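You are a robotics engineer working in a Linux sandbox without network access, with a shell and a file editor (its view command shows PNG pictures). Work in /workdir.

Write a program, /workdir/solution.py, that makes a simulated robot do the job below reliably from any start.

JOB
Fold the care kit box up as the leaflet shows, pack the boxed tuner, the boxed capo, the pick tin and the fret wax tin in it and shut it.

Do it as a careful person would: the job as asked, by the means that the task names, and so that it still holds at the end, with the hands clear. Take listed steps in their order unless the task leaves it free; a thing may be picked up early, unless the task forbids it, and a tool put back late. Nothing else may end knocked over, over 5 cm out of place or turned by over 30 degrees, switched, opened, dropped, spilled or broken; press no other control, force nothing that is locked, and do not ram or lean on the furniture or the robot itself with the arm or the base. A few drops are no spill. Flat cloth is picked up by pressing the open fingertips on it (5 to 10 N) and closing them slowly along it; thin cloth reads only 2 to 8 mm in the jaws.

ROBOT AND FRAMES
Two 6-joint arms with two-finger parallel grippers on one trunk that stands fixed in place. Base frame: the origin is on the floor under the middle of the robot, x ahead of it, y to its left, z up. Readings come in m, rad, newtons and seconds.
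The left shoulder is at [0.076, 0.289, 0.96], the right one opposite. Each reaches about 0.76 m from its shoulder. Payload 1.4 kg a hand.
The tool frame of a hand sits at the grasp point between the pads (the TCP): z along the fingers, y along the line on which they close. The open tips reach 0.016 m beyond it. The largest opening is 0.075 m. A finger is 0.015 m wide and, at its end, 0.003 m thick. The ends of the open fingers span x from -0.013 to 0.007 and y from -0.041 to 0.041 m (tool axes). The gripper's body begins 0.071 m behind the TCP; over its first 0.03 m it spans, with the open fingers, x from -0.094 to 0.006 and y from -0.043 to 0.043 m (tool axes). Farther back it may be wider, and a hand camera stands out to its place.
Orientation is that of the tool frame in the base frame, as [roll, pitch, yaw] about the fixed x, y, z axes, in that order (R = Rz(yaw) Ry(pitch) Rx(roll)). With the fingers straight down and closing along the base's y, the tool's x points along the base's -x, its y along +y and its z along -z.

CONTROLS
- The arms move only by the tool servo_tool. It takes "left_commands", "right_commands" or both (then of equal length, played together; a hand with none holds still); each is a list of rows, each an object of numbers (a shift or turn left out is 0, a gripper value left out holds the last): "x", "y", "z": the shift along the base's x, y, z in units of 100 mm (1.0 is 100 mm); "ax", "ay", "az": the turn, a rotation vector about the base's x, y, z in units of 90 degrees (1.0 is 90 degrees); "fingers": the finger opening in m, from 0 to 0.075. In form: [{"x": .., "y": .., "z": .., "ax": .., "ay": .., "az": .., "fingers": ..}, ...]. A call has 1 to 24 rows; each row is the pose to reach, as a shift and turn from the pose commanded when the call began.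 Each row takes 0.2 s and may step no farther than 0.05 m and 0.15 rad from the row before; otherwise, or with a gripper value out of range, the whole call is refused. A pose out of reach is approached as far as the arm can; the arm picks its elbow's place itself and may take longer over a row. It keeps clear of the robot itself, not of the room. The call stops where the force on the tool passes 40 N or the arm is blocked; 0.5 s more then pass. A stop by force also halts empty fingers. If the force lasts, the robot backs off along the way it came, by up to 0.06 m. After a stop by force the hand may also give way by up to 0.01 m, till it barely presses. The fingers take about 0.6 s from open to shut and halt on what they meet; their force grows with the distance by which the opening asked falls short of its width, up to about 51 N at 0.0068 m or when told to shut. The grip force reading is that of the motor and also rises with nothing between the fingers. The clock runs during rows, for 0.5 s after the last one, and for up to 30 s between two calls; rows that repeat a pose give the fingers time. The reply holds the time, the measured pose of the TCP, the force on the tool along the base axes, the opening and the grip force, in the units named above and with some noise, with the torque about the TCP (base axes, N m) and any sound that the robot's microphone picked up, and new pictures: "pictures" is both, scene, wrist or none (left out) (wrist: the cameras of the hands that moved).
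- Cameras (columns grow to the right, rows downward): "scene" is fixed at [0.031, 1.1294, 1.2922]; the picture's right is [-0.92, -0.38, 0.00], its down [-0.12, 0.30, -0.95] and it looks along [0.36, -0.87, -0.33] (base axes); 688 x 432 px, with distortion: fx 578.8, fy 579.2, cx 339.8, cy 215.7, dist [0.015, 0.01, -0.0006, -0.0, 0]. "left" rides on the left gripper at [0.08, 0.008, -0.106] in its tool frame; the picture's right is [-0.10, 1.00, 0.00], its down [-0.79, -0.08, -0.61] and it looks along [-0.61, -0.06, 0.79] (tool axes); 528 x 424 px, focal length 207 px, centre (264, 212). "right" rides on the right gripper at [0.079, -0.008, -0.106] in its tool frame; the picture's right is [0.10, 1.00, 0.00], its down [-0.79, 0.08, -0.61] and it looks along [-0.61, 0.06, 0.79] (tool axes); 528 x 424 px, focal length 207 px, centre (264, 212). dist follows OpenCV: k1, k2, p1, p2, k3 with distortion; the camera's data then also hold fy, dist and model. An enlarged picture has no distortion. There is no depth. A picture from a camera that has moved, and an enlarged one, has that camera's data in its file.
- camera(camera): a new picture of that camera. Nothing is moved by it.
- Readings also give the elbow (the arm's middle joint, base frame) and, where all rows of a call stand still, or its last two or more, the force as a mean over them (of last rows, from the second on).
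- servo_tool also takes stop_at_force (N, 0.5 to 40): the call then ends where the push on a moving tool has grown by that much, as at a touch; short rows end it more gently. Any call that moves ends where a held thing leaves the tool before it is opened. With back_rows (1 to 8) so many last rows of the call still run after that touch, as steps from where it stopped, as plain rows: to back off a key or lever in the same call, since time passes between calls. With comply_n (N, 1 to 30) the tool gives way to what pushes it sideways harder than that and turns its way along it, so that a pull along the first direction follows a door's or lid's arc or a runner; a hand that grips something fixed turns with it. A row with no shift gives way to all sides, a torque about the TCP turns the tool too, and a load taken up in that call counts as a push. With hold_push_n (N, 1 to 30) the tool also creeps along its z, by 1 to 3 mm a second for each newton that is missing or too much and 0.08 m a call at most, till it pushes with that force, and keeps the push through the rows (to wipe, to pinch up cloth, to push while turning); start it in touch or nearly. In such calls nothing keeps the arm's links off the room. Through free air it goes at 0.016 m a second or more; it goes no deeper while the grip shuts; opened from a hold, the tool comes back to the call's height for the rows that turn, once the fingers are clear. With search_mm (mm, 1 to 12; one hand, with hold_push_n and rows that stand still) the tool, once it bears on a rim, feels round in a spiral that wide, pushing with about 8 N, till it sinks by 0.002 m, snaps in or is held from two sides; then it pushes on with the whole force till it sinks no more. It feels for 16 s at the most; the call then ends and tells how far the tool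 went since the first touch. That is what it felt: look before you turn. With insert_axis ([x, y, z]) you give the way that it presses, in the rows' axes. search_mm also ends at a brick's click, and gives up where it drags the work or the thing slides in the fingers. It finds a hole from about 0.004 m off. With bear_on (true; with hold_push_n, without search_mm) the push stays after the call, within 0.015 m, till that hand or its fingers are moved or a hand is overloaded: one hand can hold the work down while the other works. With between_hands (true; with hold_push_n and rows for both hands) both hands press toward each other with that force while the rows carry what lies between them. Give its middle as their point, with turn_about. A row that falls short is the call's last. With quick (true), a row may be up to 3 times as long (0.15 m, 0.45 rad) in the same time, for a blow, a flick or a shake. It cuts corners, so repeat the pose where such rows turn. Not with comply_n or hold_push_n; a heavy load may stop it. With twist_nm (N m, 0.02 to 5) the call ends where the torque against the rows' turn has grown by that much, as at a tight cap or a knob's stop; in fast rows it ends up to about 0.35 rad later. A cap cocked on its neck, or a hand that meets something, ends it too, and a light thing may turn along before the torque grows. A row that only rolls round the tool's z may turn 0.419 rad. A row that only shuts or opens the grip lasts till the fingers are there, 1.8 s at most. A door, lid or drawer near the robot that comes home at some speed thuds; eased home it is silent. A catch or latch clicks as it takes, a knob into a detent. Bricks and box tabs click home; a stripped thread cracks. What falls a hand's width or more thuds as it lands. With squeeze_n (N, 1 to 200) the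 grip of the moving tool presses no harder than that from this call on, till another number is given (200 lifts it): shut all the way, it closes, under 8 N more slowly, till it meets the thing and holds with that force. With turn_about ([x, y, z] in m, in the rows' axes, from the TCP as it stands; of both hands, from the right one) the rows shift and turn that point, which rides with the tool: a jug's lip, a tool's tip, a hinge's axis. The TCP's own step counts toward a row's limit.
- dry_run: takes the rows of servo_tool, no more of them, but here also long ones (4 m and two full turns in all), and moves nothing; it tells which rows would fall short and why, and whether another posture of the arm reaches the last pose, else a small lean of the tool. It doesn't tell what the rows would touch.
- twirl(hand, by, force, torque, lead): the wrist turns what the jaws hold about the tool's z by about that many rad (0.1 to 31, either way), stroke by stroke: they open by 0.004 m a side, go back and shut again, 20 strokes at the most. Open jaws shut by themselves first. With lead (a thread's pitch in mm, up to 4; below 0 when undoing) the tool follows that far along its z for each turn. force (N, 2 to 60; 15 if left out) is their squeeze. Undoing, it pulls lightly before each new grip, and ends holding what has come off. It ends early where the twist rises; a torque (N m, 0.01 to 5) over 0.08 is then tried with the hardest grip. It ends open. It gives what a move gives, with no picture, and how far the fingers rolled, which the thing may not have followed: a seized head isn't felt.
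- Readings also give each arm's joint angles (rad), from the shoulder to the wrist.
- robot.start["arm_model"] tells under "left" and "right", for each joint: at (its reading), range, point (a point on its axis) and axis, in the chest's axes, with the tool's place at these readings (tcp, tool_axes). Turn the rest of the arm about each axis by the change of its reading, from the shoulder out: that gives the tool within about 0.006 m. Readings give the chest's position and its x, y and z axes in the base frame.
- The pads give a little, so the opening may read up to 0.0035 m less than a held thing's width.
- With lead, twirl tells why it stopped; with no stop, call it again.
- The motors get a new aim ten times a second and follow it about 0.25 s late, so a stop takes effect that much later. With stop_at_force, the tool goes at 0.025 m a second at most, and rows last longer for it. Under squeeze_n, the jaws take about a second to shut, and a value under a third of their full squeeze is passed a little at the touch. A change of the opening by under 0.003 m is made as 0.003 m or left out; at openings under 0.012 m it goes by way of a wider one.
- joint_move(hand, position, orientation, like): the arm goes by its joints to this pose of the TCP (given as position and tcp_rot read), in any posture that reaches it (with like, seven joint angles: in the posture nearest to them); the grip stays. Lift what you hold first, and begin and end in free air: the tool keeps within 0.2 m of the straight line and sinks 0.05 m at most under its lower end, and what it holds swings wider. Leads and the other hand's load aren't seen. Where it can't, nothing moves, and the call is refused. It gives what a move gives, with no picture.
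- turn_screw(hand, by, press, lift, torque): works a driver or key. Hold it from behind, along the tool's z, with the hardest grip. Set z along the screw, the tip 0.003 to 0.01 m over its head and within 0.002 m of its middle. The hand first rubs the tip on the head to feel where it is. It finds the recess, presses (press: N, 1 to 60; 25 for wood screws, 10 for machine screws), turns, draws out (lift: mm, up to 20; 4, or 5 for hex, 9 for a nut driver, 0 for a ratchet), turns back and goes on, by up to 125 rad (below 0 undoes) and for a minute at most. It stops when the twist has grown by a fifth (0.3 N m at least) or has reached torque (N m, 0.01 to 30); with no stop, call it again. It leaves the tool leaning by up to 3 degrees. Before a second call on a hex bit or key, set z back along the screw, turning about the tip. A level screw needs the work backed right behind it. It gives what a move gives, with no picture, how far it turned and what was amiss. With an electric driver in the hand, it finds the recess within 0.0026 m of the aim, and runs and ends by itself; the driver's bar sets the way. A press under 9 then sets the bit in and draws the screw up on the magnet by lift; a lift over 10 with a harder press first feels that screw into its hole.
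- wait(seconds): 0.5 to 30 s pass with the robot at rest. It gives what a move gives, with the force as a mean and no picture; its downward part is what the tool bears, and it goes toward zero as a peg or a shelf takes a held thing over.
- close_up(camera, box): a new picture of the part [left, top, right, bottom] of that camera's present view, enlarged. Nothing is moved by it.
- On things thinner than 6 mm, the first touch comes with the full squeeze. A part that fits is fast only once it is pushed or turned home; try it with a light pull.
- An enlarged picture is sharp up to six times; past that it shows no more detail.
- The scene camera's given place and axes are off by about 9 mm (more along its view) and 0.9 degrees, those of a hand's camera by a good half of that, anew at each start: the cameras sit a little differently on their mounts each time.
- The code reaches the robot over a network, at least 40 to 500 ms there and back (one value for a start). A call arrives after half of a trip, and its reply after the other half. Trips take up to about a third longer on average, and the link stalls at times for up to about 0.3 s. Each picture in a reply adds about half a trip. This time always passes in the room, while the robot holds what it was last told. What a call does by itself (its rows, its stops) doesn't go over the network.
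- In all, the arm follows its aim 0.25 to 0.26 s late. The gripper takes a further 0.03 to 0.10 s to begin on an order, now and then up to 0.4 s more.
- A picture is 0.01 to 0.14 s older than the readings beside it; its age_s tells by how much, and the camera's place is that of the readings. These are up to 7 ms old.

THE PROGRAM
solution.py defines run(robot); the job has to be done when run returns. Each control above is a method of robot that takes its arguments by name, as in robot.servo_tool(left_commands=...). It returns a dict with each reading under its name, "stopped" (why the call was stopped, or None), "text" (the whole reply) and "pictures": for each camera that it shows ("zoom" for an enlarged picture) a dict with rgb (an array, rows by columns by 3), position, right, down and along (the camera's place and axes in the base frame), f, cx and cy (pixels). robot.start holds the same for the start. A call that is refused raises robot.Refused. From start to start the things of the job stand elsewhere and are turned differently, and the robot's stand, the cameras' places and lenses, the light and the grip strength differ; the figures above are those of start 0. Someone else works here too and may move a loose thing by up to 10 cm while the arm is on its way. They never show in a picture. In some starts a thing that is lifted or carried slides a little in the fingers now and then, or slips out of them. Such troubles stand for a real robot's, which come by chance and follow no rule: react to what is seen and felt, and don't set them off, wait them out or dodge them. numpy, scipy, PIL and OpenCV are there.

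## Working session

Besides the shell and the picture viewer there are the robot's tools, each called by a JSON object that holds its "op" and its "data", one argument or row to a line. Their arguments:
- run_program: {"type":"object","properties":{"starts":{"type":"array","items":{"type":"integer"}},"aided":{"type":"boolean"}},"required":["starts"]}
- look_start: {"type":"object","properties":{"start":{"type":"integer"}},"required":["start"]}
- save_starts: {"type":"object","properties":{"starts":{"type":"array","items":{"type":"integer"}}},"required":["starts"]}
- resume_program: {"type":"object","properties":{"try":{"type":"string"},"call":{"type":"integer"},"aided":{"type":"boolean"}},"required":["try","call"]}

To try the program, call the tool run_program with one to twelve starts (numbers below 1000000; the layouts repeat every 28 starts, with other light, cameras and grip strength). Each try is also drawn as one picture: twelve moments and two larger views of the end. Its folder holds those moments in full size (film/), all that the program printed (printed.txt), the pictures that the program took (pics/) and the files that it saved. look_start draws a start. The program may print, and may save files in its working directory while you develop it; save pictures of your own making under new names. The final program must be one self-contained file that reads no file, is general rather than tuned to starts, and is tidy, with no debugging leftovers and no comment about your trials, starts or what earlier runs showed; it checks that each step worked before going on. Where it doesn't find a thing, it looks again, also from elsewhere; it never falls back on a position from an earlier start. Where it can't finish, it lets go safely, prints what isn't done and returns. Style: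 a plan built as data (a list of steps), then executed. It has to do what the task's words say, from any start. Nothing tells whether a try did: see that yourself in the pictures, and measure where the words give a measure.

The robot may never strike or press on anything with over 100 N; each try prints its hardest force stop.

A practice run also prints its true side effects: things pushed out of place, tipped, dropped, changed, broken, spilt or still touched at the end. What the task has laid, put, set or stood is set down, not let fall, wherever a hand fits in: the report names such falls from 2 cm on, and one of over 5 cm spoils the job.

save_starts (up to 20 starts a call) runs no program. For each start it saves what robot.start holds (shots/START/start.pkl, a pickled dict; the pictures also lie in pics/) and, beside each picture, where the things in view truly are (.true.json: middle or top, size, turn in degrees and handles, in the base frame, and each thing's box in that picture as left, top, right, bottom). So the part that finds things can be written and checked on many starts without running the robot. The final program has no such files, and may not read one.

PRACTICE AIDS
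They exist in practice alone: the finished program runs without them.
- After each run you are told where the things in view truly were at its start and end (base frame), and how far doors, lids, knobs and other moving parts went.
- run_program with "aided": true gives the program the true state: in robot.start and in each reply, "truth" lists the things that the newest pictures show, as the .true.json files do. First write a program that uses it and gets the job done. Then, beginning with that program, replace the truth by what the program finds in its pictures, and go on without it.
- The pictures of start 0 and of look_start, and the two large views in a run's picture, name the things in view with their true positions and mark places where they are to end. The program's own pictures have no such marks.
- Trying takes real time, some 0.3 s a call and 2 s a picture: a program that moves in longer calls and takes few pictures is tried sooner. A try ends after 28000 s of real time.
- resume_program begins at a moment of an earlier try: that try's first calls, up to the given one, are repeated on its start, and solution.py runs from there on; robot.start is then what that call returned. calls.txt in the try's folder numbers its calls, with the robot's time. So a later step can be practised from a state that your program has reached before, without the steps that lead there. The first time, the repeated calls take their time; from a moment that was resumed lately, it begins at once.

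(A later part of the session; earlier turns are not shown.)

```bash
cd /workdir && wc -l src/*.py dev/dbg.py dev/fake.py && cat mk && cat src/a_math.py src/b_card.py
```

```text
   97 src/a_math.py
  108 src/b_card.py
  221 src/c_see.py
  133 src/d_rig.py
  162 src/e_job.py
  286 src/f_fold.py
  140 src/g_pack.py
   57 src/h_plan.py
   85 dev/dbg.py
   73 dev/fake.py
 1362 total
#!/bin/bash
# mk "python line" [try step]: build the development solution.py; with try and step, the program's state before that step is put in
cd /workdir; cat src/*.py dev/dbg.py > solution.py; echo "$1" >> solution.py
if [ -n "$2" ]; then python3 - $2 $3 >> solution.py <<'P'
import sys,glob,pickle,base64,zlib
f=glob.glob(f'runs/{sys.argv[1]}*/mark_{sys.argv[2]}.z')[0]; b=open(f,'rb').read()
sys.stderr.write(f"resume {f.split('/')[1]} call {pickle.loads(zlib.decompress(b))['n']}\n")
print('RESUME=',repr(base64.b64encode(b).decode()))
P
fi
"""Folds the care kit box, packs the four goods in it and shuts it."""
import heapq
import itertools
from collections import namedtuple
import cv2
import numpy as np
from scipy.spatial import ConvexHull
from scipy.spatial.distance import cdist
from scipy.spatial.transform import Rotation,Slerp
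SIDE={'left':1,'right':-1}
OTHER={'left':'right','right':'left'}
X,Y,Z=np.eye(3)
DOWN=np.diag([-1.,1.,-1.])
TABLE_Z=0.74
BOARD_Z=0.753
BOARD_HALF=np.array([0.17,0.39])
HALF=0.0015
TIP=0.016
OPEN=0.075
class Trouble(Exception):
    """A step could not be done."""
def vec(*a): return np.array(a,float)
def cos(degrees): return np.cos(np.radians(degrees))
def sin(degrees): return np.sin(np.radians(degrees))
def corners(*values): return np.array(list(itertools.product(*values)),float)
def unit(v): return v/np.linalg.norm(v)
def rot(v):
    """Rotation matrix of a rotation vector."""
    x,y,z=v; a=(x*x+y*y+z*z)**0.5
    if a<1e-12: return np.eye(3)
    K=np.array([[0,-z,y],[z,0,-x],[-y,x,0]])/a
    return np.eye(3)+np.sin(a)*K+(1-np.cos(a))*K@K
def turn(axis,degrees): return rot(np.asarray(axis)*np.radians(degrees))
def rotvec(R): return Rotation.from_matrix(R).as_rotvec()
def heading(direction): return np.degrees(np.arctan2(direction[1],direction[0]))
def hand_axes(yaw,lean_x=0,lean_y=0):
    """Fingers down, yawed about the vertical, the wrist leaning so many degrees toward +x and +y."""
    return rot(np.radians([-lean_y,lean_x,0]))@turn(Z,yaw)@DOWN
def solve(residuals,x,sigma,scale,prior=0,rounds=3):
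    """Robust Gauss-Newton fit with a Gaussian prior; gives the parameters, residuals and standard deviations."""
    for _ in range(rounds):
        r=residuals(x); J=np.array([(residuals(x+d)-r)*1e3 for d in np.diag(sigma)*1e-3]).T
        w=1/(1+(r/scale)**2)**2/scale**2; H=J.T@(J*w[:,None])+np.eye(len(x))
        x=x-sigma*np.linalg.solve(H,J.T@(w*r)+(x-prior)/sigma)
    return x,residuals(x),np.sqrt(np.diag(np.linalg.inv(H)))*sigma
JOINT_LOW=vec(-2.583,-1.535,0.035,-1.535,0.035,-2.059)
JOINT_HIGH=vec(3.019,2.059,3.054,1.535,3.106,2.059)
WRIST=vec(-0.044,0,-0.1663)
STIFF=vec(300,345,350,25,14,14)
GIVE=vec(0.28,0.46,0.24,0.18,0.05,0.23)
FLEX=vec(0.001,0.0012,0.0016,0.0125,0.022,0.01)
DEAD=np.radians([0.15,0.35,0.35,0.45,0.45,0.5])
def inverse(h,p,R):
    """Joint angles for a tool pose, and how far they stay from the arm's limits."""
    s=SIDE[h]; W=p+R@WRIST-vec(0.06,0.3*s,0.96); a=np.arctan2(W[1],W[0]); M=rot(-a*Z)@R@DOWN
    tilt=-np.arcsin(np.clip(M[1,2],-1,1)); pitch=np.arctan2(M[0,2],M[2,2]); roll=np.arctan2(M[1,0],M[1,1])
    u=np.hypot(W[0],W[1])-0.02+0.074*np.sin(pitch); v=W[2]+0.074*np.cos(pitch)
    upper,fore=0.264,np.hypot(0.245,0.06); d=np.hypot(u,v)
    bend=np.arccos(np.clip((d*d-upper**2-fore**2)/(2*upper*fore),-1,1))
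    shoulder=np.arctan2(u,v)-np.arctan2(fore*np.sin(bend),upper+fore*np.cos(bend)); elbow=bend+np.arctan2(0.06,0.245)
    q=vec(-s*a,shoulder,elbow,pitch-shoulder-elbow+np.pi,np.pi/2+s*tilt,s*roll)
    return q,min(np.min(q-JOINT_LOW),np.min(JOINT_HIGH-q),(upper+fore-d)*10)
def chain(h,q):
    """Tool pose, and the joints' axes and places, at these joint angles."""
    s=SIDE[h]; A=rot(-s*q[0]*Z); foot=vec(0.06,0.3*s,0.96); shoulder=foot+A[:,0]*0.02
    elbow=shoulder+A@rot(q[1]*Y)[:,2]*0.264; knuckle=elbow+A@rot((q[1]+q[2]-np.pi/2)*Y)@[0.245,0,0.06]
    B=A@rot((q[1]+q[2]+q[3]-np.pi)*Y); wrist=knuckle-B[:,2]*0.074
    C=B@rot(s*(q[4]-np.pi/2)*X); R=C@rot(s*q[5]*Z)@DOWN
    return wrist-R@WRIST,R,np.array([-s*Z,A[:,1],A[:,1],A[:,1],s*B[:,0],s*C[:,2]]),np.array([foot,shoulder,elbow,knuckle,wrist,wrist])
def torques(h,q,force,at):
    """Joint torques of a force at a point given in tool axes."""
    p,R,axes,joints=chain(h,q)
    return np.sum(axes*np.cross(p+R@at-joints,force),1)
def weight_torques(h,q):
    """Joint torques of the arm's own weight."""
    p,R,axes,j=chain(h,q); out=np.zeros(6)
    for last,mass,at in((2,1.4,(j[1]+j[2])/2),(3,1.0,(j[2]+j[3])/2),(3,0.45,j[3]),(4,0.4,j[4]),(6,0.8,p+R@[-0.03,0,-0.1])):
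        out[:last]+=np.sum(axes*np.cross(at-j,-9.81*mass*Z),1)[:last]
    return out
class Arm:
    """How an arm's true pose differs from its readings: joint offsets, a shift, and its camera's mount and lens."""
    SIGMA=np.r_[0.01,0.012,0.012,0.05,0.03,0.045,0.014,0.005,0.005,[0.004]*3,[0.007]*3,0.005]
    PRIOR=np.r_[0,-0.017,0,0.02,0,0,0.008,np.zeros(8),0.004]
    def __init__(self,h): self.h=h; self.x=self.PRIOR.copy(); self.board_tint=vec(0,-0.12)
    def bent(self,q,command):
        """Joint angles with the give under the arm's weight and under the load that the servo error tells."""
        e=q-command
        return q+FLEX*weight_torques(self.h,q)+GIVE*(e-np.clip(e,-DEAD,DEAD))
    def pose(self,bent,x=None):
        x=self.x if x is None else x
        p,R=chain(self.h,bent+x[:6])[:2]
        return p+x[6:9],R
    def aim(self,p,R,force,at):
        """Joint readings at which the tool truly stands at p, R, and the commands for it to exert the force there."""
        q,margin=inverse(self.h,p-self.x[6:9],R); lead=torques(self.h,q,force,at)/STIFF
        q=q-self.x[:6]-FLEX*weight_torques(self.h,q)+GIVE*lead
        return q,q+lead,margin
def both_sides(points): return list(points)+[(-x,y) for x,y in reversed(points)]
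class Panel:
    """A flat part of the blank; its outline is in the axes of the unfolded blank."""
    def __init__(self,parent,crease,outward,outline):
        self.parent=parent; self.outline=np.c_[np.array(outline)/1000,np.zeros(len(outline))]
        self.crease=vec(*crease,0)/1000; self.outward=vec(*outward,0); self.axis=np.cross(self.outward,Z)
        points,normals=[],[]
        for a,b in zip(self.outline,np.roll(self.outline,-1,0)):
            n=int(np.linalg.norm(b-a)/0.005)
            points+=[a+(b-a)*(i+0.5)/n for i in range(n)]; normals+=[unit(np.cross(b-a,Z))]*n
        self.points,self.normals=np.array(points),np.array(normals)
        self.bounds=ConvexHull(self.outline[:,:2]).equations
    def covers(self,points,margin=0.0): return (points[:,:2]@self.bounds[:,:2].T+self.bounds[:,2]<margin).all(1)
def make_panels():
    """The blank in mm: x across it, y toward the front wall, origin in the middle of the base."""
    P={'base':Panel(None,(0,0),(0,1),both_sides([(86.5,-76.6),(86.5,76.5)])),
       'W':Panel('base',(0,76.5),(0,1),both_sides([(86.8,76.5),(86.8,124.6)])),
       'T':Panel('W',(0,124.6),(0,1),both_sides([(83,124.6),(83,131.6)])),
       'I':Panel('T',(0,131.6),(0,1),both_sides([(81.7,131.6),(81.7,177),(64,177),(62,180),(31,180),(29,177)])),
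       'B':Panel('base',(0,-76.6),(0,-1),both_sides([(86.5,-124.6),(86.5,-76.6)])),
       'L':Panel('B',(0,-124.6),(0,-1),both_sides([(83,-268),(83,-124.6)])),
       'LF':Panel('L',(0,-267.8),(0,-1),both_sides([(65.5,-307.8),(77.5,-267.8)]))}
    wing=[(82,-261.5),(122,-246),(122,-174.5),(113.6,-158.3),(106.3,-146.3),(98,-137.7),(90,-132.7),(82,-131.3)]
    for n,s in(('F',1),('N',-1)):
        def mirrored(points,s=s): return [(s*x,y) for x,y in points][::s]
        P[n]=Panel('base',(s*86.5,0),(s,0),mirrored([(86.5,-73.6),(134.4,-73.6),(134.4,73.6),(86.5,73.6)]))
        P[n+'F']=Panel(n,(0,73.2),(0,1),mirrored([(89.5,73.2),(132.5,73.2),(132.5,113.5),(122,133.1),(89.5,133.1)]))
        P[n+'B']=Panel(n,(0,-73.2),(0,-1),mirrored([(89.5,-129.3),(122.5,-129.3),(132.5,-109),(132.5,-73.2),(89.5,-73.2)]))
        P[n+'W']=Panel('L',(s*82,0),(s,0),mirrored(wing))
    return P
PANELS=make_panels()
def panel_frames(R,t,angles):
    """For every panel, the rotation and shift from the unfolded blank's axes into the room."""
    frames={'base':(R,t)}
    for name,panel in PANELS.items():
        if panel.parent:
            R,t=frames[panel.parent]; fold=turn(panel.axis,angles.get(name,0))
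            frames[name]=(R@fold,t+R@(panel.crease-fold@panel.crease))
    return frames
def placed(frames,names,points):
    out=np.empty_like(points)
    for name in set(names):
        k=names==name; out[k]=points[k]@frames[name][0].T+frames[name][1]
    return out
def flat_outline():
    """Points and normals of the flat blank's outline, at the board's level."""
    points=np.concatenate([panel.points for panel in PANELS.values()]); normals=np.concatenate([panel.normals for panel in PANELS.values()])
    outer=~np.any([panel.covers(points+normals*0.008,0.002) for panel in PANELS.values()],0)
    return points[outer][::3]+Z*BOARD_Z,normals[outer][::3]
class Swing:
    """The plane in which a flap turns, so many mm along its crease."""
    def __init__(self,frames,name,along):
        panel=PANELS[name]; R,t=frames[panel.parent]
        self.origin=t+R@(panel.crease+np.abs(panel.axis)*along/1000); self.out,self.up,self.axis=R@panel.outward,R[:,2],R@panel.axis
    def ray(self,angle): return self.out*cos(angle)+self.up*sin(angle)
    def way(self,angle): return self.ray(angle+90)
    def back(self,angle,radius): return self.origin+self.ray(angle)*radius-self.way(angle)*HALF
class Board:
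    """The packing board, which lies on the table."""
    def __init__(self,x,y,yaw): self.yaw,self.R,self.t=yaw,turn(Z,yaw),vec(x,y,0)
    def local(self,points): return (points-self.t)@self.R
    def beyond(self,points):
        """How far points lie outside the board's edge; below zero over the board."""
        return np.max(np.abs(self.local(points)[...,:2])-BOARD_HALF,-1)
    def level(self,points,margin=0.0): return np.where(self.beyond(points)<margin,BOARD_Z,TABLE_Z)
    def leaflet_gap(self,balls):
        """How far the balls stay from the place behind the board where the leaflet leans."""
        x,y,z=self.local(balls[:,:3]).T
        return np.min(np.maximum(0.18+0.45*(z-TABLE_Z)-0.9*x,np.abs(y)-0.25)-balls[:,3])
    def outline(self,camera):
        """Points and normals of the board's edge as a camera sees it, in the board's axes."""
        along=np.linspace(-0.95,0.95,20); eye=self.local(camera.t); points,normals=[],[]
        for normal in(X,-X,Y,-Y):
            edge=(normal+np.outer(along,np.cross(Z,normal)))*vec(*BOARD_HALF,0)
            points.append(edge+Z*(TABLE_Z if (eye-edge[0])@normal>0 else BOARD_Z)); normals+=[normal]*len(along)
        return np.concatenate(points),np.array(normals)
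    def rests(self,point,solid):
        """Heights and tips with which a solid can rest here: on the board, on the table, or leaning on the edge."""
        local=self.local(point); k=np.argmax(np.abs(local[:2])-BOARD_HALF); out=self.R[:,k]*np.sign(local[k])
        beyond,reach,high=self.beyond(point),np.max(solid@out),np.max(solid[:,2])
        if beyond<0.005: yield BOARD_Z+high,np.eye(3)
        if beyond>reach-0.005: yield TABLE_Z+high,np.eye(3)
        if -0.002<beyond<reach+0.006:
            slope=min(0.6,(BOARD_Z-TABLE_Z)/(reach+max(0,beyond-0.3*high)))
            yield TABLE_Z+reach*slope+high*np.sqrt(1-slope**2),rot(np.cross(Z,out)*np.arcsin(slope))
class Good:
    """One of the things to pack: its size in mm, how much a tint speaks for it, and its pose once it has been seen."""
    def __init__(self,name,size,colour):
        self.name,self.half,self.colour=name,vec(*size)/2000,colour; self.round=size[0]==size[1]; self.p,self.R=None,np.eye(3)
        ring=[(cos(a),sin(a)) for a in range(0,360,10)] if self.round else corners((1,-1),(1,-1))
        self.solid=np.array([(x,y,z) for x,y in ring for z in(1,-1)])*self.half
        self.radius=np.hypot(*self.solid[0,:2])
    def points(self): return self.p+self.solid@self.R.T
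    def postures(self):
        """Ways for the good to lie on a level top, and how unlikely they are."""
        yaws=[turn(Z,a) for a in range(0,180,30)]
        if self.round: return [(0,np.eye(3))]+[(0.5,yaw@turn(X,90)) for yaw in yaws]
        return [(0,yaw) for yaw in yaws]+[(0.5,yaw@turn(axis,90)) for yaw in yaws for axis in(X,Y)]
    def gap(self,balls):
        local=np.abs((balls[:,:3]-self.p)@self.R)
        if self.round: local=np.c_[np.hypot(local[:,0],local[:,1]),np.zeros(len(local)),local[:,2]]
        return np.min(np.linalg.norm(np.maximum(local-self.half,0),axis=1)-balls[:,3])
def make_goods():
    goods=[Good('boxed tuner',(60,42,22),lambda red,blue:np.minimum(blue,-1.5*red)/0.2),
           Good('boxed capo',(66,36,18),lambda red,blue:(red+0.8*blue)/0.2),
           Good('pick tin',(48,48,17),lambda red,blue:(-blue-0.22)/0.2),
           Good('fret wax tin',(44,44,18),lambda red,blue:(-red-np.maximum(blue,0))/0.13)]
    return {good.name:good for good in goods}
```

```bash
cd /workdir && cat src/d_rig.py src/e_job.py
```

```text
class Goal:
    """A true tool pose with an opening, and a force that the tool is to exert at a point in its own axes."""
    def __init__(self,p,R,opening,force=(0,0,0),at=(0,0,TIP)):
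        self.p,self.R,self.opening,self.force,self.at=np.array(p,float),R,opening,np.array(force,float),np.array(at,float)
    def but(self,**changes): return Goal(**{**vars(self),**changes})
    def shifted(self,d): return self.but(p=self.p+d)
    def eased(self): return self.but(force=(0,0,0))
    def raised(self,height): return self.eased().shifted(Z*height)
    def backed(self,distance): return self.eased().shifted(-self.R[:,2]*distance)
    def toward(self,o,u):
        def mix(a,b): return a+(b-a)*u
        return Goal(mix(self.p,o.p),rot(rotvec(o.R@self.R.T)*u)@self.R,o.opening,mix(self.force,o.force),mix(self.at,o.at))
    def gap(self,o): return np.linalg.norm(o.p-self.p)+0.001*np.linalg.norm(o.force-self.force),np.linalg.norm(rotvec(o.R@self.R.T))
def finger_end(R,opening,finger):
    """In tool axes, the lowest spot on the end of one finger (+1 or -1 along the tool's y, 0 for the middle)."""
    return vec(-0.002-0.006*np.tanh(R[2,0]*12),finger*opening/2,TIP)
def tip_goal(point,R,opening=0.0,finger=0,force=(0,0,0)):
    """The goal that puts a finger's end at a point."""
    at=finger_end(R,opening,finger)
    return Goal(point-R@at,R,opening,force,at)
class Rig:
    """Both arms, moved and read in true coordinates."""
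    def __init__(self,robot):
        self.robot,self.reply=robot,robot.start; self.arms={h:Arm(h) for h in SIDE}
        self.command={h:self.read(h) for h in SIDE}; self.trim={h:np.zeros(6) for h in SIDE}
        self.goal={h:Goal(*self.pose(h),OPEN) for h in SIDE}; self.carrying=False; self.heard=''
    def read(self,h): return np.array(self.reply[h+'_position']),Rotation.from_euler('xyz',self.reply[h+'_tcp_rot']).as_matrix()
    def opening(self,h): return self.reply[h+'_opening']
    def force(self,h): return np.linalg.norm(self.reply[h+'_contact_force'])
    def bent(self,h): return self.arms[h].bent(inverse(h,*self.read(h))[0],inverse(h,*self.command[h])[0])
    def pose(self,h): return self.arms[h].pose(self.bent(h))
    def tip(self,h,finger=0):
        p,R=self.pose(h)
        return p+R@finger_end(R,self.opening(h),finger)
    def view(self,h):
        """The hand camera's picture of the last reply, or else a new one."""
        pictures=self.reply.get('pictures') or {}
        picture=pictures[h] if h in pictures else self.robot.camera(camera=h)['pictures'][h]
        return View(self.arms[h],picture,self.read(h),self.bent(h),self.opening(h),(*self.pose(OTHER[h]),self.opening(OTHER[h])))
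    def wait(self,seconds):
        self.reply=self.robot.wait(seconds=seconds); self.heard+=str(self.reply.get('heard',''))
    def row(self,h,goal,trim):
        _,command,margin=self.arms[h].aim(goal.p,goal.R,goal.force,goal.at)
        if margin<0: raise Trouble(f'the {h} hand cannot reach {goal.p.round(3)}')
        return (*chain(h,command+trim)[:2],goal.opening)
    def move(self,step=0.035,hold=1,look=False,squeeze=None,**paths):
        """Takes each named hand through its goal or list of goals; step is the way made in one row."""
        paths={h:[self.goal[h]]+(g if isinstance(g,list) else [g]) for h,g in paths.items()}; rows={h:[] for h in paths}
        for i in range(1,max(map(len,paths.values()))):
            legs={h:(g[min(i-1,len(g)-1)],g[min(i,len(g)-1)]) for h,g in paths.items()}
            n=max(1,*(int(np.ceil(max(a.gap(b)[0]/step,a.gap(b)[1]/min(0.13,step*8)))) for a,b in legs.values()))
            for h,(a,b) in legs.items():
                for j in range(1,n+1):
                    self.trim[h]=self.trim[h]*max(0,1-a.gap(b)[0]/n/0.03)
                    rows[h].append(self.row(h,a.toward(b,j/n),self.trim[h]))
        for h in paths: self.goal[h]=paths[h][-1]
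        return self.play(rows,hold,look,squeeze)
    def settle(self,*hands,look=False):
        """Takes out what the joints' friction has left of the way to the goals."""
        for h in hands:
            g=self.goal[h]; error=self.arms[h].aim(g.p,g.R,g.force,g.at)[0]-inverse(h,*self.read(h))[0]
            self.trim[h]=self.trim[h]+np.clip(error,-0.03,0.03)*0.8
        return self.play({h:[self.row(h,self.goal[h],self.trim[h])] for h in hands},1,look,None)
    def follow(self,limit=20,loose=vec(0,0,0),**goals):
        """Takes loaded fingertips to their goals, making up for what the load bends the arms, but not along loose."""
        self.goal.update(goals)
        for _ in range(4):
            self.play({h:[self.row(h,g,self.trim[h])] for h,g in goals.items()},1,False,None); there=True
            if max(map(self.force,goals))>limit: return False
            for h,g in goals.items():
                p,R=self.pose(h); miss=g.p+g.R@g.at-p-R@g.at; left=loose*(miss@loose)
                error=inverse(h,g.p-left,g.R)[0]-inverse(h,p,R)[0]
                self.trim[h]=self.trim[h]+np.clip(error,-0.03,0.03)*0.7
                there&=np.linalg.norm(miss-left)<0.003 and np.abs(error).max()<0.04
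            if there: break
        return True
    def play(self,rows,hold,look,squeeze):
        """Sends rows of commanded poses, split where they step too far; tells whether they all ran."""
        last={h:(*self.command[h],None) for h in rows}; fine={h:[] for h in rows}
        for poses in zip(*rows.values()):
            legs={h:(Goal(*last[h]),Goal(*pose)) for h,pose in zip(rows,poses)}
            n=max(1,*(int(np.ceil(max(a.gap(b)[0]/0.048,a.gap(b)[1]/0.145))) for a,b in legs.values()))
            for h,(a,b) in legs.items(): fine[h]+=[a.toward(b,(j+1)/n) for j in range(n)]
            last=dict(zip(rows,poses))
        for goals in fine.values(): goals+=[goals[-1]]*hold
        count=max(map(len,fine.values())); first=0
        while first<count:
            call={'pictures':'wrist'} if look and first+24>=count else {}
            if squeeze: call['squeeze_n']=squeeze
            for h,goals in fine.items():
                p,R=self.command[h]
                call[h+'_commands']=[dict(zip(('x','y','z','ax','ay','az','fingers'),map(float,np.r_[(g.p-p)*10,rotvec(g.R@R.T)*2/np.pi,np.clip(g.opening,0,OPEN)]))) for g in goals[first:first+24]]
            self.reply=self.robot.servo_tool(**call); why=self.reply['stopped']; self.heard+=str(self.reply.get('heard',''))
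            if why or any('reach' in key for key in self.reply):
                for h in fine: self.command[h]=self.read(h)
                if why and 'left the tool' in why and not self.carrying:
                    done=int(why.split('row ')[1].split()[0].strip(':')) if 'row ' in why else 24
                    return self.play({h:[(g.p,g.R,g.opening) for g in goals[min(first+done,count)-1:]] for h,goals in fine.items()},0,look,squeeze)
                for h in fine: self.trim[h]=np.zeros(6); self.goal[h]=Goal(*self.pose(h),self.goal[h].opening)
                raise Trouble(why or 'an arm fell short of its path')
            for h,goals in fine.items(): g=goals[first:first+24][-1]; self.command[h]=(g.p,g.R)
            first+=24
def finger_balls():
    """Balls (x, y beyond the pad, z, radius) that fill one finger."""
    balls=[]
    for up in np.arange(0.0015,0.07,0.007):
        back=np.interp(up,[0,0.02,0.055,0.07],[-0.011,-0.027,-0.06,-0.09]); r=np.interp(up,[0,0.028,0.065],[0.0015,0.0036,0.01])
        balls+=[(x,r,TIP-up,r) for x in np.linspace(back+r,0.005-r,int((0.005-back)/(0.006+r))+1)]
    return np.array(balls)
FINGER=finger_balls()
PALM=np.array([(x,y,-0.073,0.017) for x in(-0.08,-0.056,-0.032,-0.008) for y in(-0.03,0,0.03)]+[(-0.044,0,z,0.03) for z in(-0.1,-0.125,-0.15,-0.175)]+[(0.086,0,-0.115,0.026)]+[(x,0,-0.115,0.012) for x in(0,0.02,0.04,0.06)])
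def arm_balls(h,goal):
    """Balls (place and radius) that fill an arm, the fingers' first, and how far the joints stay from their limits."""
    q,margin=inverse(h,goal.p,goal.R); _,_,axes,(_,shoulder,elbow,knuckle,wrist,_)=chain(h,q)
    hand=np.concatenate([FINGER*[1,s,1,1]+[0,s*goal.opening/2,0,0] for s in(1,-1)]+[PALM]); hand[:,:3]=hand[:,:3]@goal.R.T+goal.p
    motor=axes[4]*SIDE[h]; fore=elbow+rot(-axes[1]*0.74)@(knuckle-elbow)*0.28
    rods=((shoulder,elbow,0.04,8),(fore,knuckle,0.04,8),(knuckle-axes[3]*0.02,knuckle+axes[3]*0.02,0.034,2),(wrist+motor*0.035,wrist+motor*0.066,0.033,2),(knuckle,wrist+motor*0.035,0.027,3))
    return np.concatenate([hand]+[np.c_[np.linspace(a,b,n),np.full(n,r)] for a,b,r,n in rods]),margin
def platform_gap(balls):
    beyond=np.maximum(np.c_[balls[:,0]-0.162,np.abs(balls[:,1])-0.43,np.abs(balls[:,2]-0.839)-0.029],0)
    return np.min(np.linalg.norm(beyond,axis=1)-balls[:,3])
def ball_gap(a,b): return np.min(cdist(a[:,:3],b[:,:3])-a[:,3:]-b[:,3])
def card_gap(balls,frames,skip=()):
    gaps=[1]
    for name,(R,t) in frames.items():
        if name not in skip:
            local=(balls[:,:3]-t)@R; outline=PANELS[name].outline
            gaps.append(np.min(np.linalg.norm(local-np.clip(local,outline.min(0),outline.max(0)),axis=1)-balls[:,3])-HALF)
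    return min(gaps)
def joint_path(h,a,b,step):
    """Goals from a to b along which the joints turn evenly."""
    qa,qb=inverse(h,a.p,a.R)[0],inverse(h,b.p,b.R)[0]; n=int(np.abs(qb-qa).max()/step)+1
    return [Goal(*chain(h,qa+(qb-qa)*(i+1)/n)[:2],b.opening) for i in range(n)]
class Job:
    """What is known of the table, and the moves and looks that all steps share."""
    def __init__(self,robot):
        self.rig=Rig(robot); self.goods=make_goods(); self.angles=dict.fromkeys(PANELS,0.0)
        self.board=None; self.load=None; self.sights={}; self.pictures=[]; self.put_box(0.43,0.08,0)
    def put_box(self,x,y,yaw): self.place,self.R,self.t=vec(x,y,yaw),turn(Z,yaw),vec(x,y,BOARD_Z+HALF)
    def at(self,x,y,z=0):
        """A point given in mm from the middle of the box's floor."""
        return self.t+self.R@vec(x,y,z)/1000+Z*HALF
    def axes(self,yaw,lean_x=0,lean_y=0): return self.R@hand_axes(yaw,lean_x,lean_y)
    def frames(self,**angles): return panel_frames(self.R,self.t,{**self.angles,**angles})
    def lying(self,but=None): return [good for good in self.goods.values() if good.p is not None and good is not but]
    def slack(self,balls,margin,but=None):
        """How far an arm stays from its limits, the platform, the leaflet and the goods; it is usable above zero."""
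        gaps=[(margin-0.12)/10,platform_gap(balls)-0.028]+[good.gap(balls)-0.002 for good in self.lying(but)]
        return min(gaps+[self.board.leaflet_gap(balls)-0.005] if self.board else gaps)
    def reaches(self,h,*goals,but=None): return all(self.slack(*arm_balls(h,goal),but)>0 for goal in goals)
    def route(self,h,goal):
        """The lowest way up, across and down to a goal that keeps clear of everything, or else the one that does so best."""
        here=self.rig.goal[h].eased(); frames=self.frames(); other=arm_balls(OTHER[h],self.rig.goal[OTHER[h]])[0]; routes=[]
        def room(g,across):
            balls,margin=arm_balls(h,g); gaps=[(margin-0.03)/5,platform_gap(balls)-0.024,ball_gap(balls,other)-0.029]
            if across:
                if self.load and self.load.hand==h: balls=np.r_[balls,np.c_[g.p+self.load.solid@g.R.T,np.zeros(len(self.load.solid))]]
                gaps+=[card_gap(balls,frames)-0.014,np.min(balls[:,2]-balls[:,3])-BOARD_Z-0.015,self.slack(balls,1)+0.004]+[good.gap(balls)-0.012 for good in self.lying()]
            return min(gaps)
        for high in(0.8,0.83,0.86,0.9,0.95,1.0):
            a,b=(g.raised(max(0,high-g.p[2])) for g in(here,goal))
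            for across in(joint_path(h,a,b,0.06),[a.toward(b,u) for u in np.linspace(0,1,int(a.gap(b)[0]/0.02+a.gap(b)[1]/0.1)+2)]):
                least=min(room(a,True),room(b,True),room(here.toward(a,0.5),False),room(goal.toward(b,0.5),False))
                if least>-0.01: least=min(least,*(room(g,True) for g in across))
                routes.append((least,[a,a]+across[3:-1:4]+[b,b,goal]))
                if least>0: return routes[-1]
        return max(routes,key=lambda route:route[0])
    def travel(self,h,goal,look=False):
        room,path=self.route(h,goal)
        if room<-0.003 and goal.gap(parked(h))[0]>0.01 and not self.load:
            self.park(h); room,path=self.route(h,goal)
        if room<-0.01: raise Trouble(f'the {h} hand has no clear way')
        self.rig.move(**{h:path},step=0.04,look=look)
    def park(self,*hands):
        for h in hands:
            if self.rig.goal[h].gap(parked(h))[0]>0.01: self.travel(h,parked(h))
    def view_from(self,h,goal):
        """Takes a picture from a goal, with the other hand out of the way."""
        self.park(OTHER[h]); self.travel(h,goal); self.rig.move(**{h:goal},look=True)
        return self.rig.view(h)
    def vantages(self,target,distance):
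        """Hands and goals from which a point shows ahead of the open fingers, with what it costs to go there."""
        frames=self.frames()
        for h,s in SIDE.items():
            for yaw in range(-135,136,45):
                for lean_x,lean_y in((0,0),(-22,0),(22,0),(0,25),(0,-22),(-20,22),(-35,0)):
                    R=hand_axes(yaw,lean_x,s*lean_y); goal=Goal(target-R[:,2]*distance,R,OPEN); balls,margin=arm_balls(h,goal)
                    if self.slack(balls,margin)>0.003 and card_gap(balls,frames)>0.025:
                        yield np.hypot(lean_x,lean_y)/40+goal.gap(parked(h))[0]*3+abs(yaw)/150,h,goal
    def outlooks(self,names):
        """Hands and goals for looking at the box, first those from which the angles of these panels show best."""
        frames=self.frames(); middles=[t+R@PANELS[name].outline.mean(0) for name,(R,t) in frames.items() if name in names]
        turned=[(name,self.frames(**{name:self.angles[name]+5})) for name in names]; found=[]
        for cost,h,goal in self.vantages(np.mean(middles or [self.at(0,-30,20)],0),0.1 if names else 0.15):
            mount,mask=self.sights[h]; camera=mount.carried(goal.p,goal.R); edges=card_edges(camera,frames,mask,self.board)
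            shows=[np.sum(np.minimum(np.abs(edges.misses(camera,other))/4,1)*(1+edges.on_board)) for name,other in turned]
            found.append((np.sum(np.sqrt(shows))/max(1,len(names))*2+np.sqrt(np.sum(0.2+edges.on_board))-cost,h,goal,camera.t))
        taken=[]
        for _,h,goal,eye in sorted(found,key=lambda f:-f[0]):
            if all(np.linalg.norm(eye-before)>0.1 for before in taken):
                taken.append(eye)
                yield h,goal
    def card_fit(self,views): return CardFit(views,self.board,[good.points() for good in self.lying()],self.place,self.angles)
    def measure(self,views,names,guesses):
        """Fits the box's place and the named angles to pictures, from each guess at the angles; tells whether it shows."""
        fit=self.card_fit(views); fixed=[name for name in PANELS if not any(name in family(other) for other in names)] or list(PANELS)
        fit.refine(fixed,[],0.008,(12,7,4,3))
        if np.mean(np.r_[0,fit.support(fixed)])<0.5:
            fit=self.card_fit(views); fit.search(fixed,0.12); fit.search(fixed,0.03); fit.refine(fixed,[],0.008,(8,5,3,3))
        results=[]
        for guess in guesses:
            fit.angles={**self.angles,**guess}
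            for name in names*(1+(len(names)>1)): fit.scan(name,100 if len(guesses)==1 else 16)
            results.append((fit.score(PANELS),fit.angles))
        fit.angles=max(results,key=lambda result:result[0])[1]
        fit.refine(PANELS,[name for name in PANELS if name in names or fit.angles[name]>8],0.003,(3,2))
        shows=np.mean(np.r_[0,fit.support(PANELS)])>0.5
        if shows: self.put_box(*fit.place); self.angles=fit.angles
        return shows
    def inspect(self,*names,guesses=({},)):
        """Looks at the box from two sides, and from others if need be, for its place and the angles of these panels."""
        views=[]
        for h,goal in itertools.islice(self.outlooks(names),5):
            views.append(self.view_from(h,goal))
            if len(views)>1 and self.measure(views[-2:],names,guesses): return
        raise Trouble('the box does not show')
    def confirm(self,h):
        """Makes sure by the hand's picture that the box is still in its place, and corrects that place."""
        fit=self.card_fit([self.rig.view(h)]); fit.refine(PANELS,[],0.003,(6,4,3)); support=fit.support(PANELS)
        if len(support)<40: return
        if support.mean()<0.45: raise Trouble('the box is not where it was')
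        self.put_box(*fit.place)
    def spot(self,view,good,near=None):
        """Finds a good in a picture, if near is given only close to that point; tells whether it shows."""
        hidden=view.hidden(4); frames=self.frames()
        for name,(R,t) in frames.items():
            if self.angles[name]>30 and near is not None and card_depth(view.camera(),{name:(R,t)},view.camera().pixels(near+good.solid)).min()<view.camera().local(near)[2]:
                view.camera().fill_hull(hidden,PANELS[name].outline@R.T+t)
        found=[f for f in find_good(good,view,self.board,hidden) if f[0]<1.7 and (near is None or np.linalg.norm(f[1]-near)<0.13)]
        if found: _,good.p,good.R=min(found,key=lambda f:f[0])
        return bool(found)
    def glance(self,target,distance,tried):
        """A picture of a point from the nearest vantage that is unlike those tried."""
        for _,h,goal in sorted(self.vantages(target,distance),key=lambda v:v[0]):
            if all(goal.gap(before)[0]>0.08 or goal.gap(before)[1]>1.2 for before in tried):
                tried.append(goal)
                return self.view_from(h,goal)
        return None
    def seek(self,good):
        """Looks for a good where it was last seen, and then all over the table."""
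        spots=[self.board.t+self.board.R@vec(x,y,BOARD_Z) for y in(0.34,-0.34,0.1,-0.1) for x in(-0.07,0.07)]; tried=[]
        last,good.p=good.p,None
        if last is not None: spots=[last]*2+sorted(spots,key=lambda spot:np.linalg.norm(spot-last))
        for target in spots+[self.at(0,0)]+spots:
            view=self.glance(target,0.17,tried)
            if view and self.spot(view,good): return
        raise Trouble(f'the {good.name} does not show')
def parked(h): return Goal((0.34,0.42*SIDE[h],0.95),DOWN,OPEN)
def find_blank(job):
    """Finds the flat blank and learns from pictures of it how the arms and their cameras truly stand."""
    rig=job.rig; job.board=None; job.sights={}; shots=[]
    for arm in rig.arms.values(): arm.x=Arm.PRIOR.copy()
    def views():
        yield [rig.view(h) for h in SIDE]
        for y in(0.1,-0.05,0.25): yield [job.view_from('left' if y>0 else 'right',Goal((0.34,y,1.0),DOWN,OPEN))]
    for pictures in views():
        score,place=max(best_place([view],[flat_outline()],(0.44,0.08,0),(0.2,0.32,27),(0.008,0.008,4.5),0.01) for view in pictures)
        if score>0.08: break
    else: raise Trouble('the blank does not show')
    job.put_box(*place)
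    for h,s in SIDE.items():
        job.park(OTHER[h]); count=len(shots)
        for x,y,z,yaw,lean_x,lean_y in((0,0.05,0.92,0,0,0),(-0.02,-0.03,0.85,40,-20,-15),(0,0.13,0.85,0,-10,30),(-0.09,0.05,0.84,-70,15,10),(0.08,0,0.84,-90,-28,0),(0,0,0.87,-100,-5,20)):
            wish=Goal((place[0]+x,place[1]-0.04+s*y,z),hand_axes(s*yaw,lean_x,s*lean_y),OPEN)
            goals=(wish.toward(wish.but(p=vec(0.38,0.2*s,z)),u) for u in np.linspace(0,1,21))
            for goal in itertools.islice((g for g in goals if job.reaches(h,g)),1):
                rig.move(**{h:goal},step=0.045,hold=2,look=True); view=rig.view(h); edges=align(view,job.frames())
                if edges: shots.append((view,edges,view.finger_edges()))
        if len(shots)<count+4: raise Trouble(f'the {h} camera does not show the blank well')
    place,miss=calibrate(rig.arms,shots,place); job.put_box(*place)
    for h in SIDE: rig.goal[h]=Goal(*rig.pose(h),OPEN); rig.trim[h]=np.zeros(6)
    job.pictures=[view for view,_,_ in shots]
    for view in job.pictures:
        view.other=(vec(0,0,5),DOWN,OPEN); job.sights[view.arm.h]=(view.on_tool(),view.hidden(6))
    job.inspect()
    return miss<0.5 and np.all(np.abs(job.place-place)<(0.004,0.004,1.5))
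def find_goods(job):
    """Finds the packing board and the four goods."""
    views=[job.glance(vec(job.t[0]-0.02,job.t[1]-0.06+y,BOARD_Z),0.22,[]) for y in(-0.32,0.32)]; views=[view for view in views if view]
    board,score=search_board(job.pictures[::2]+views*2,job.t[:2]-(0,0.05))
    if score<0.02: return False
    job.board=board
    for good in job.goods.values():
        if not any(job.spot(view,good) for view in views): job.seek(good)
    return True
```

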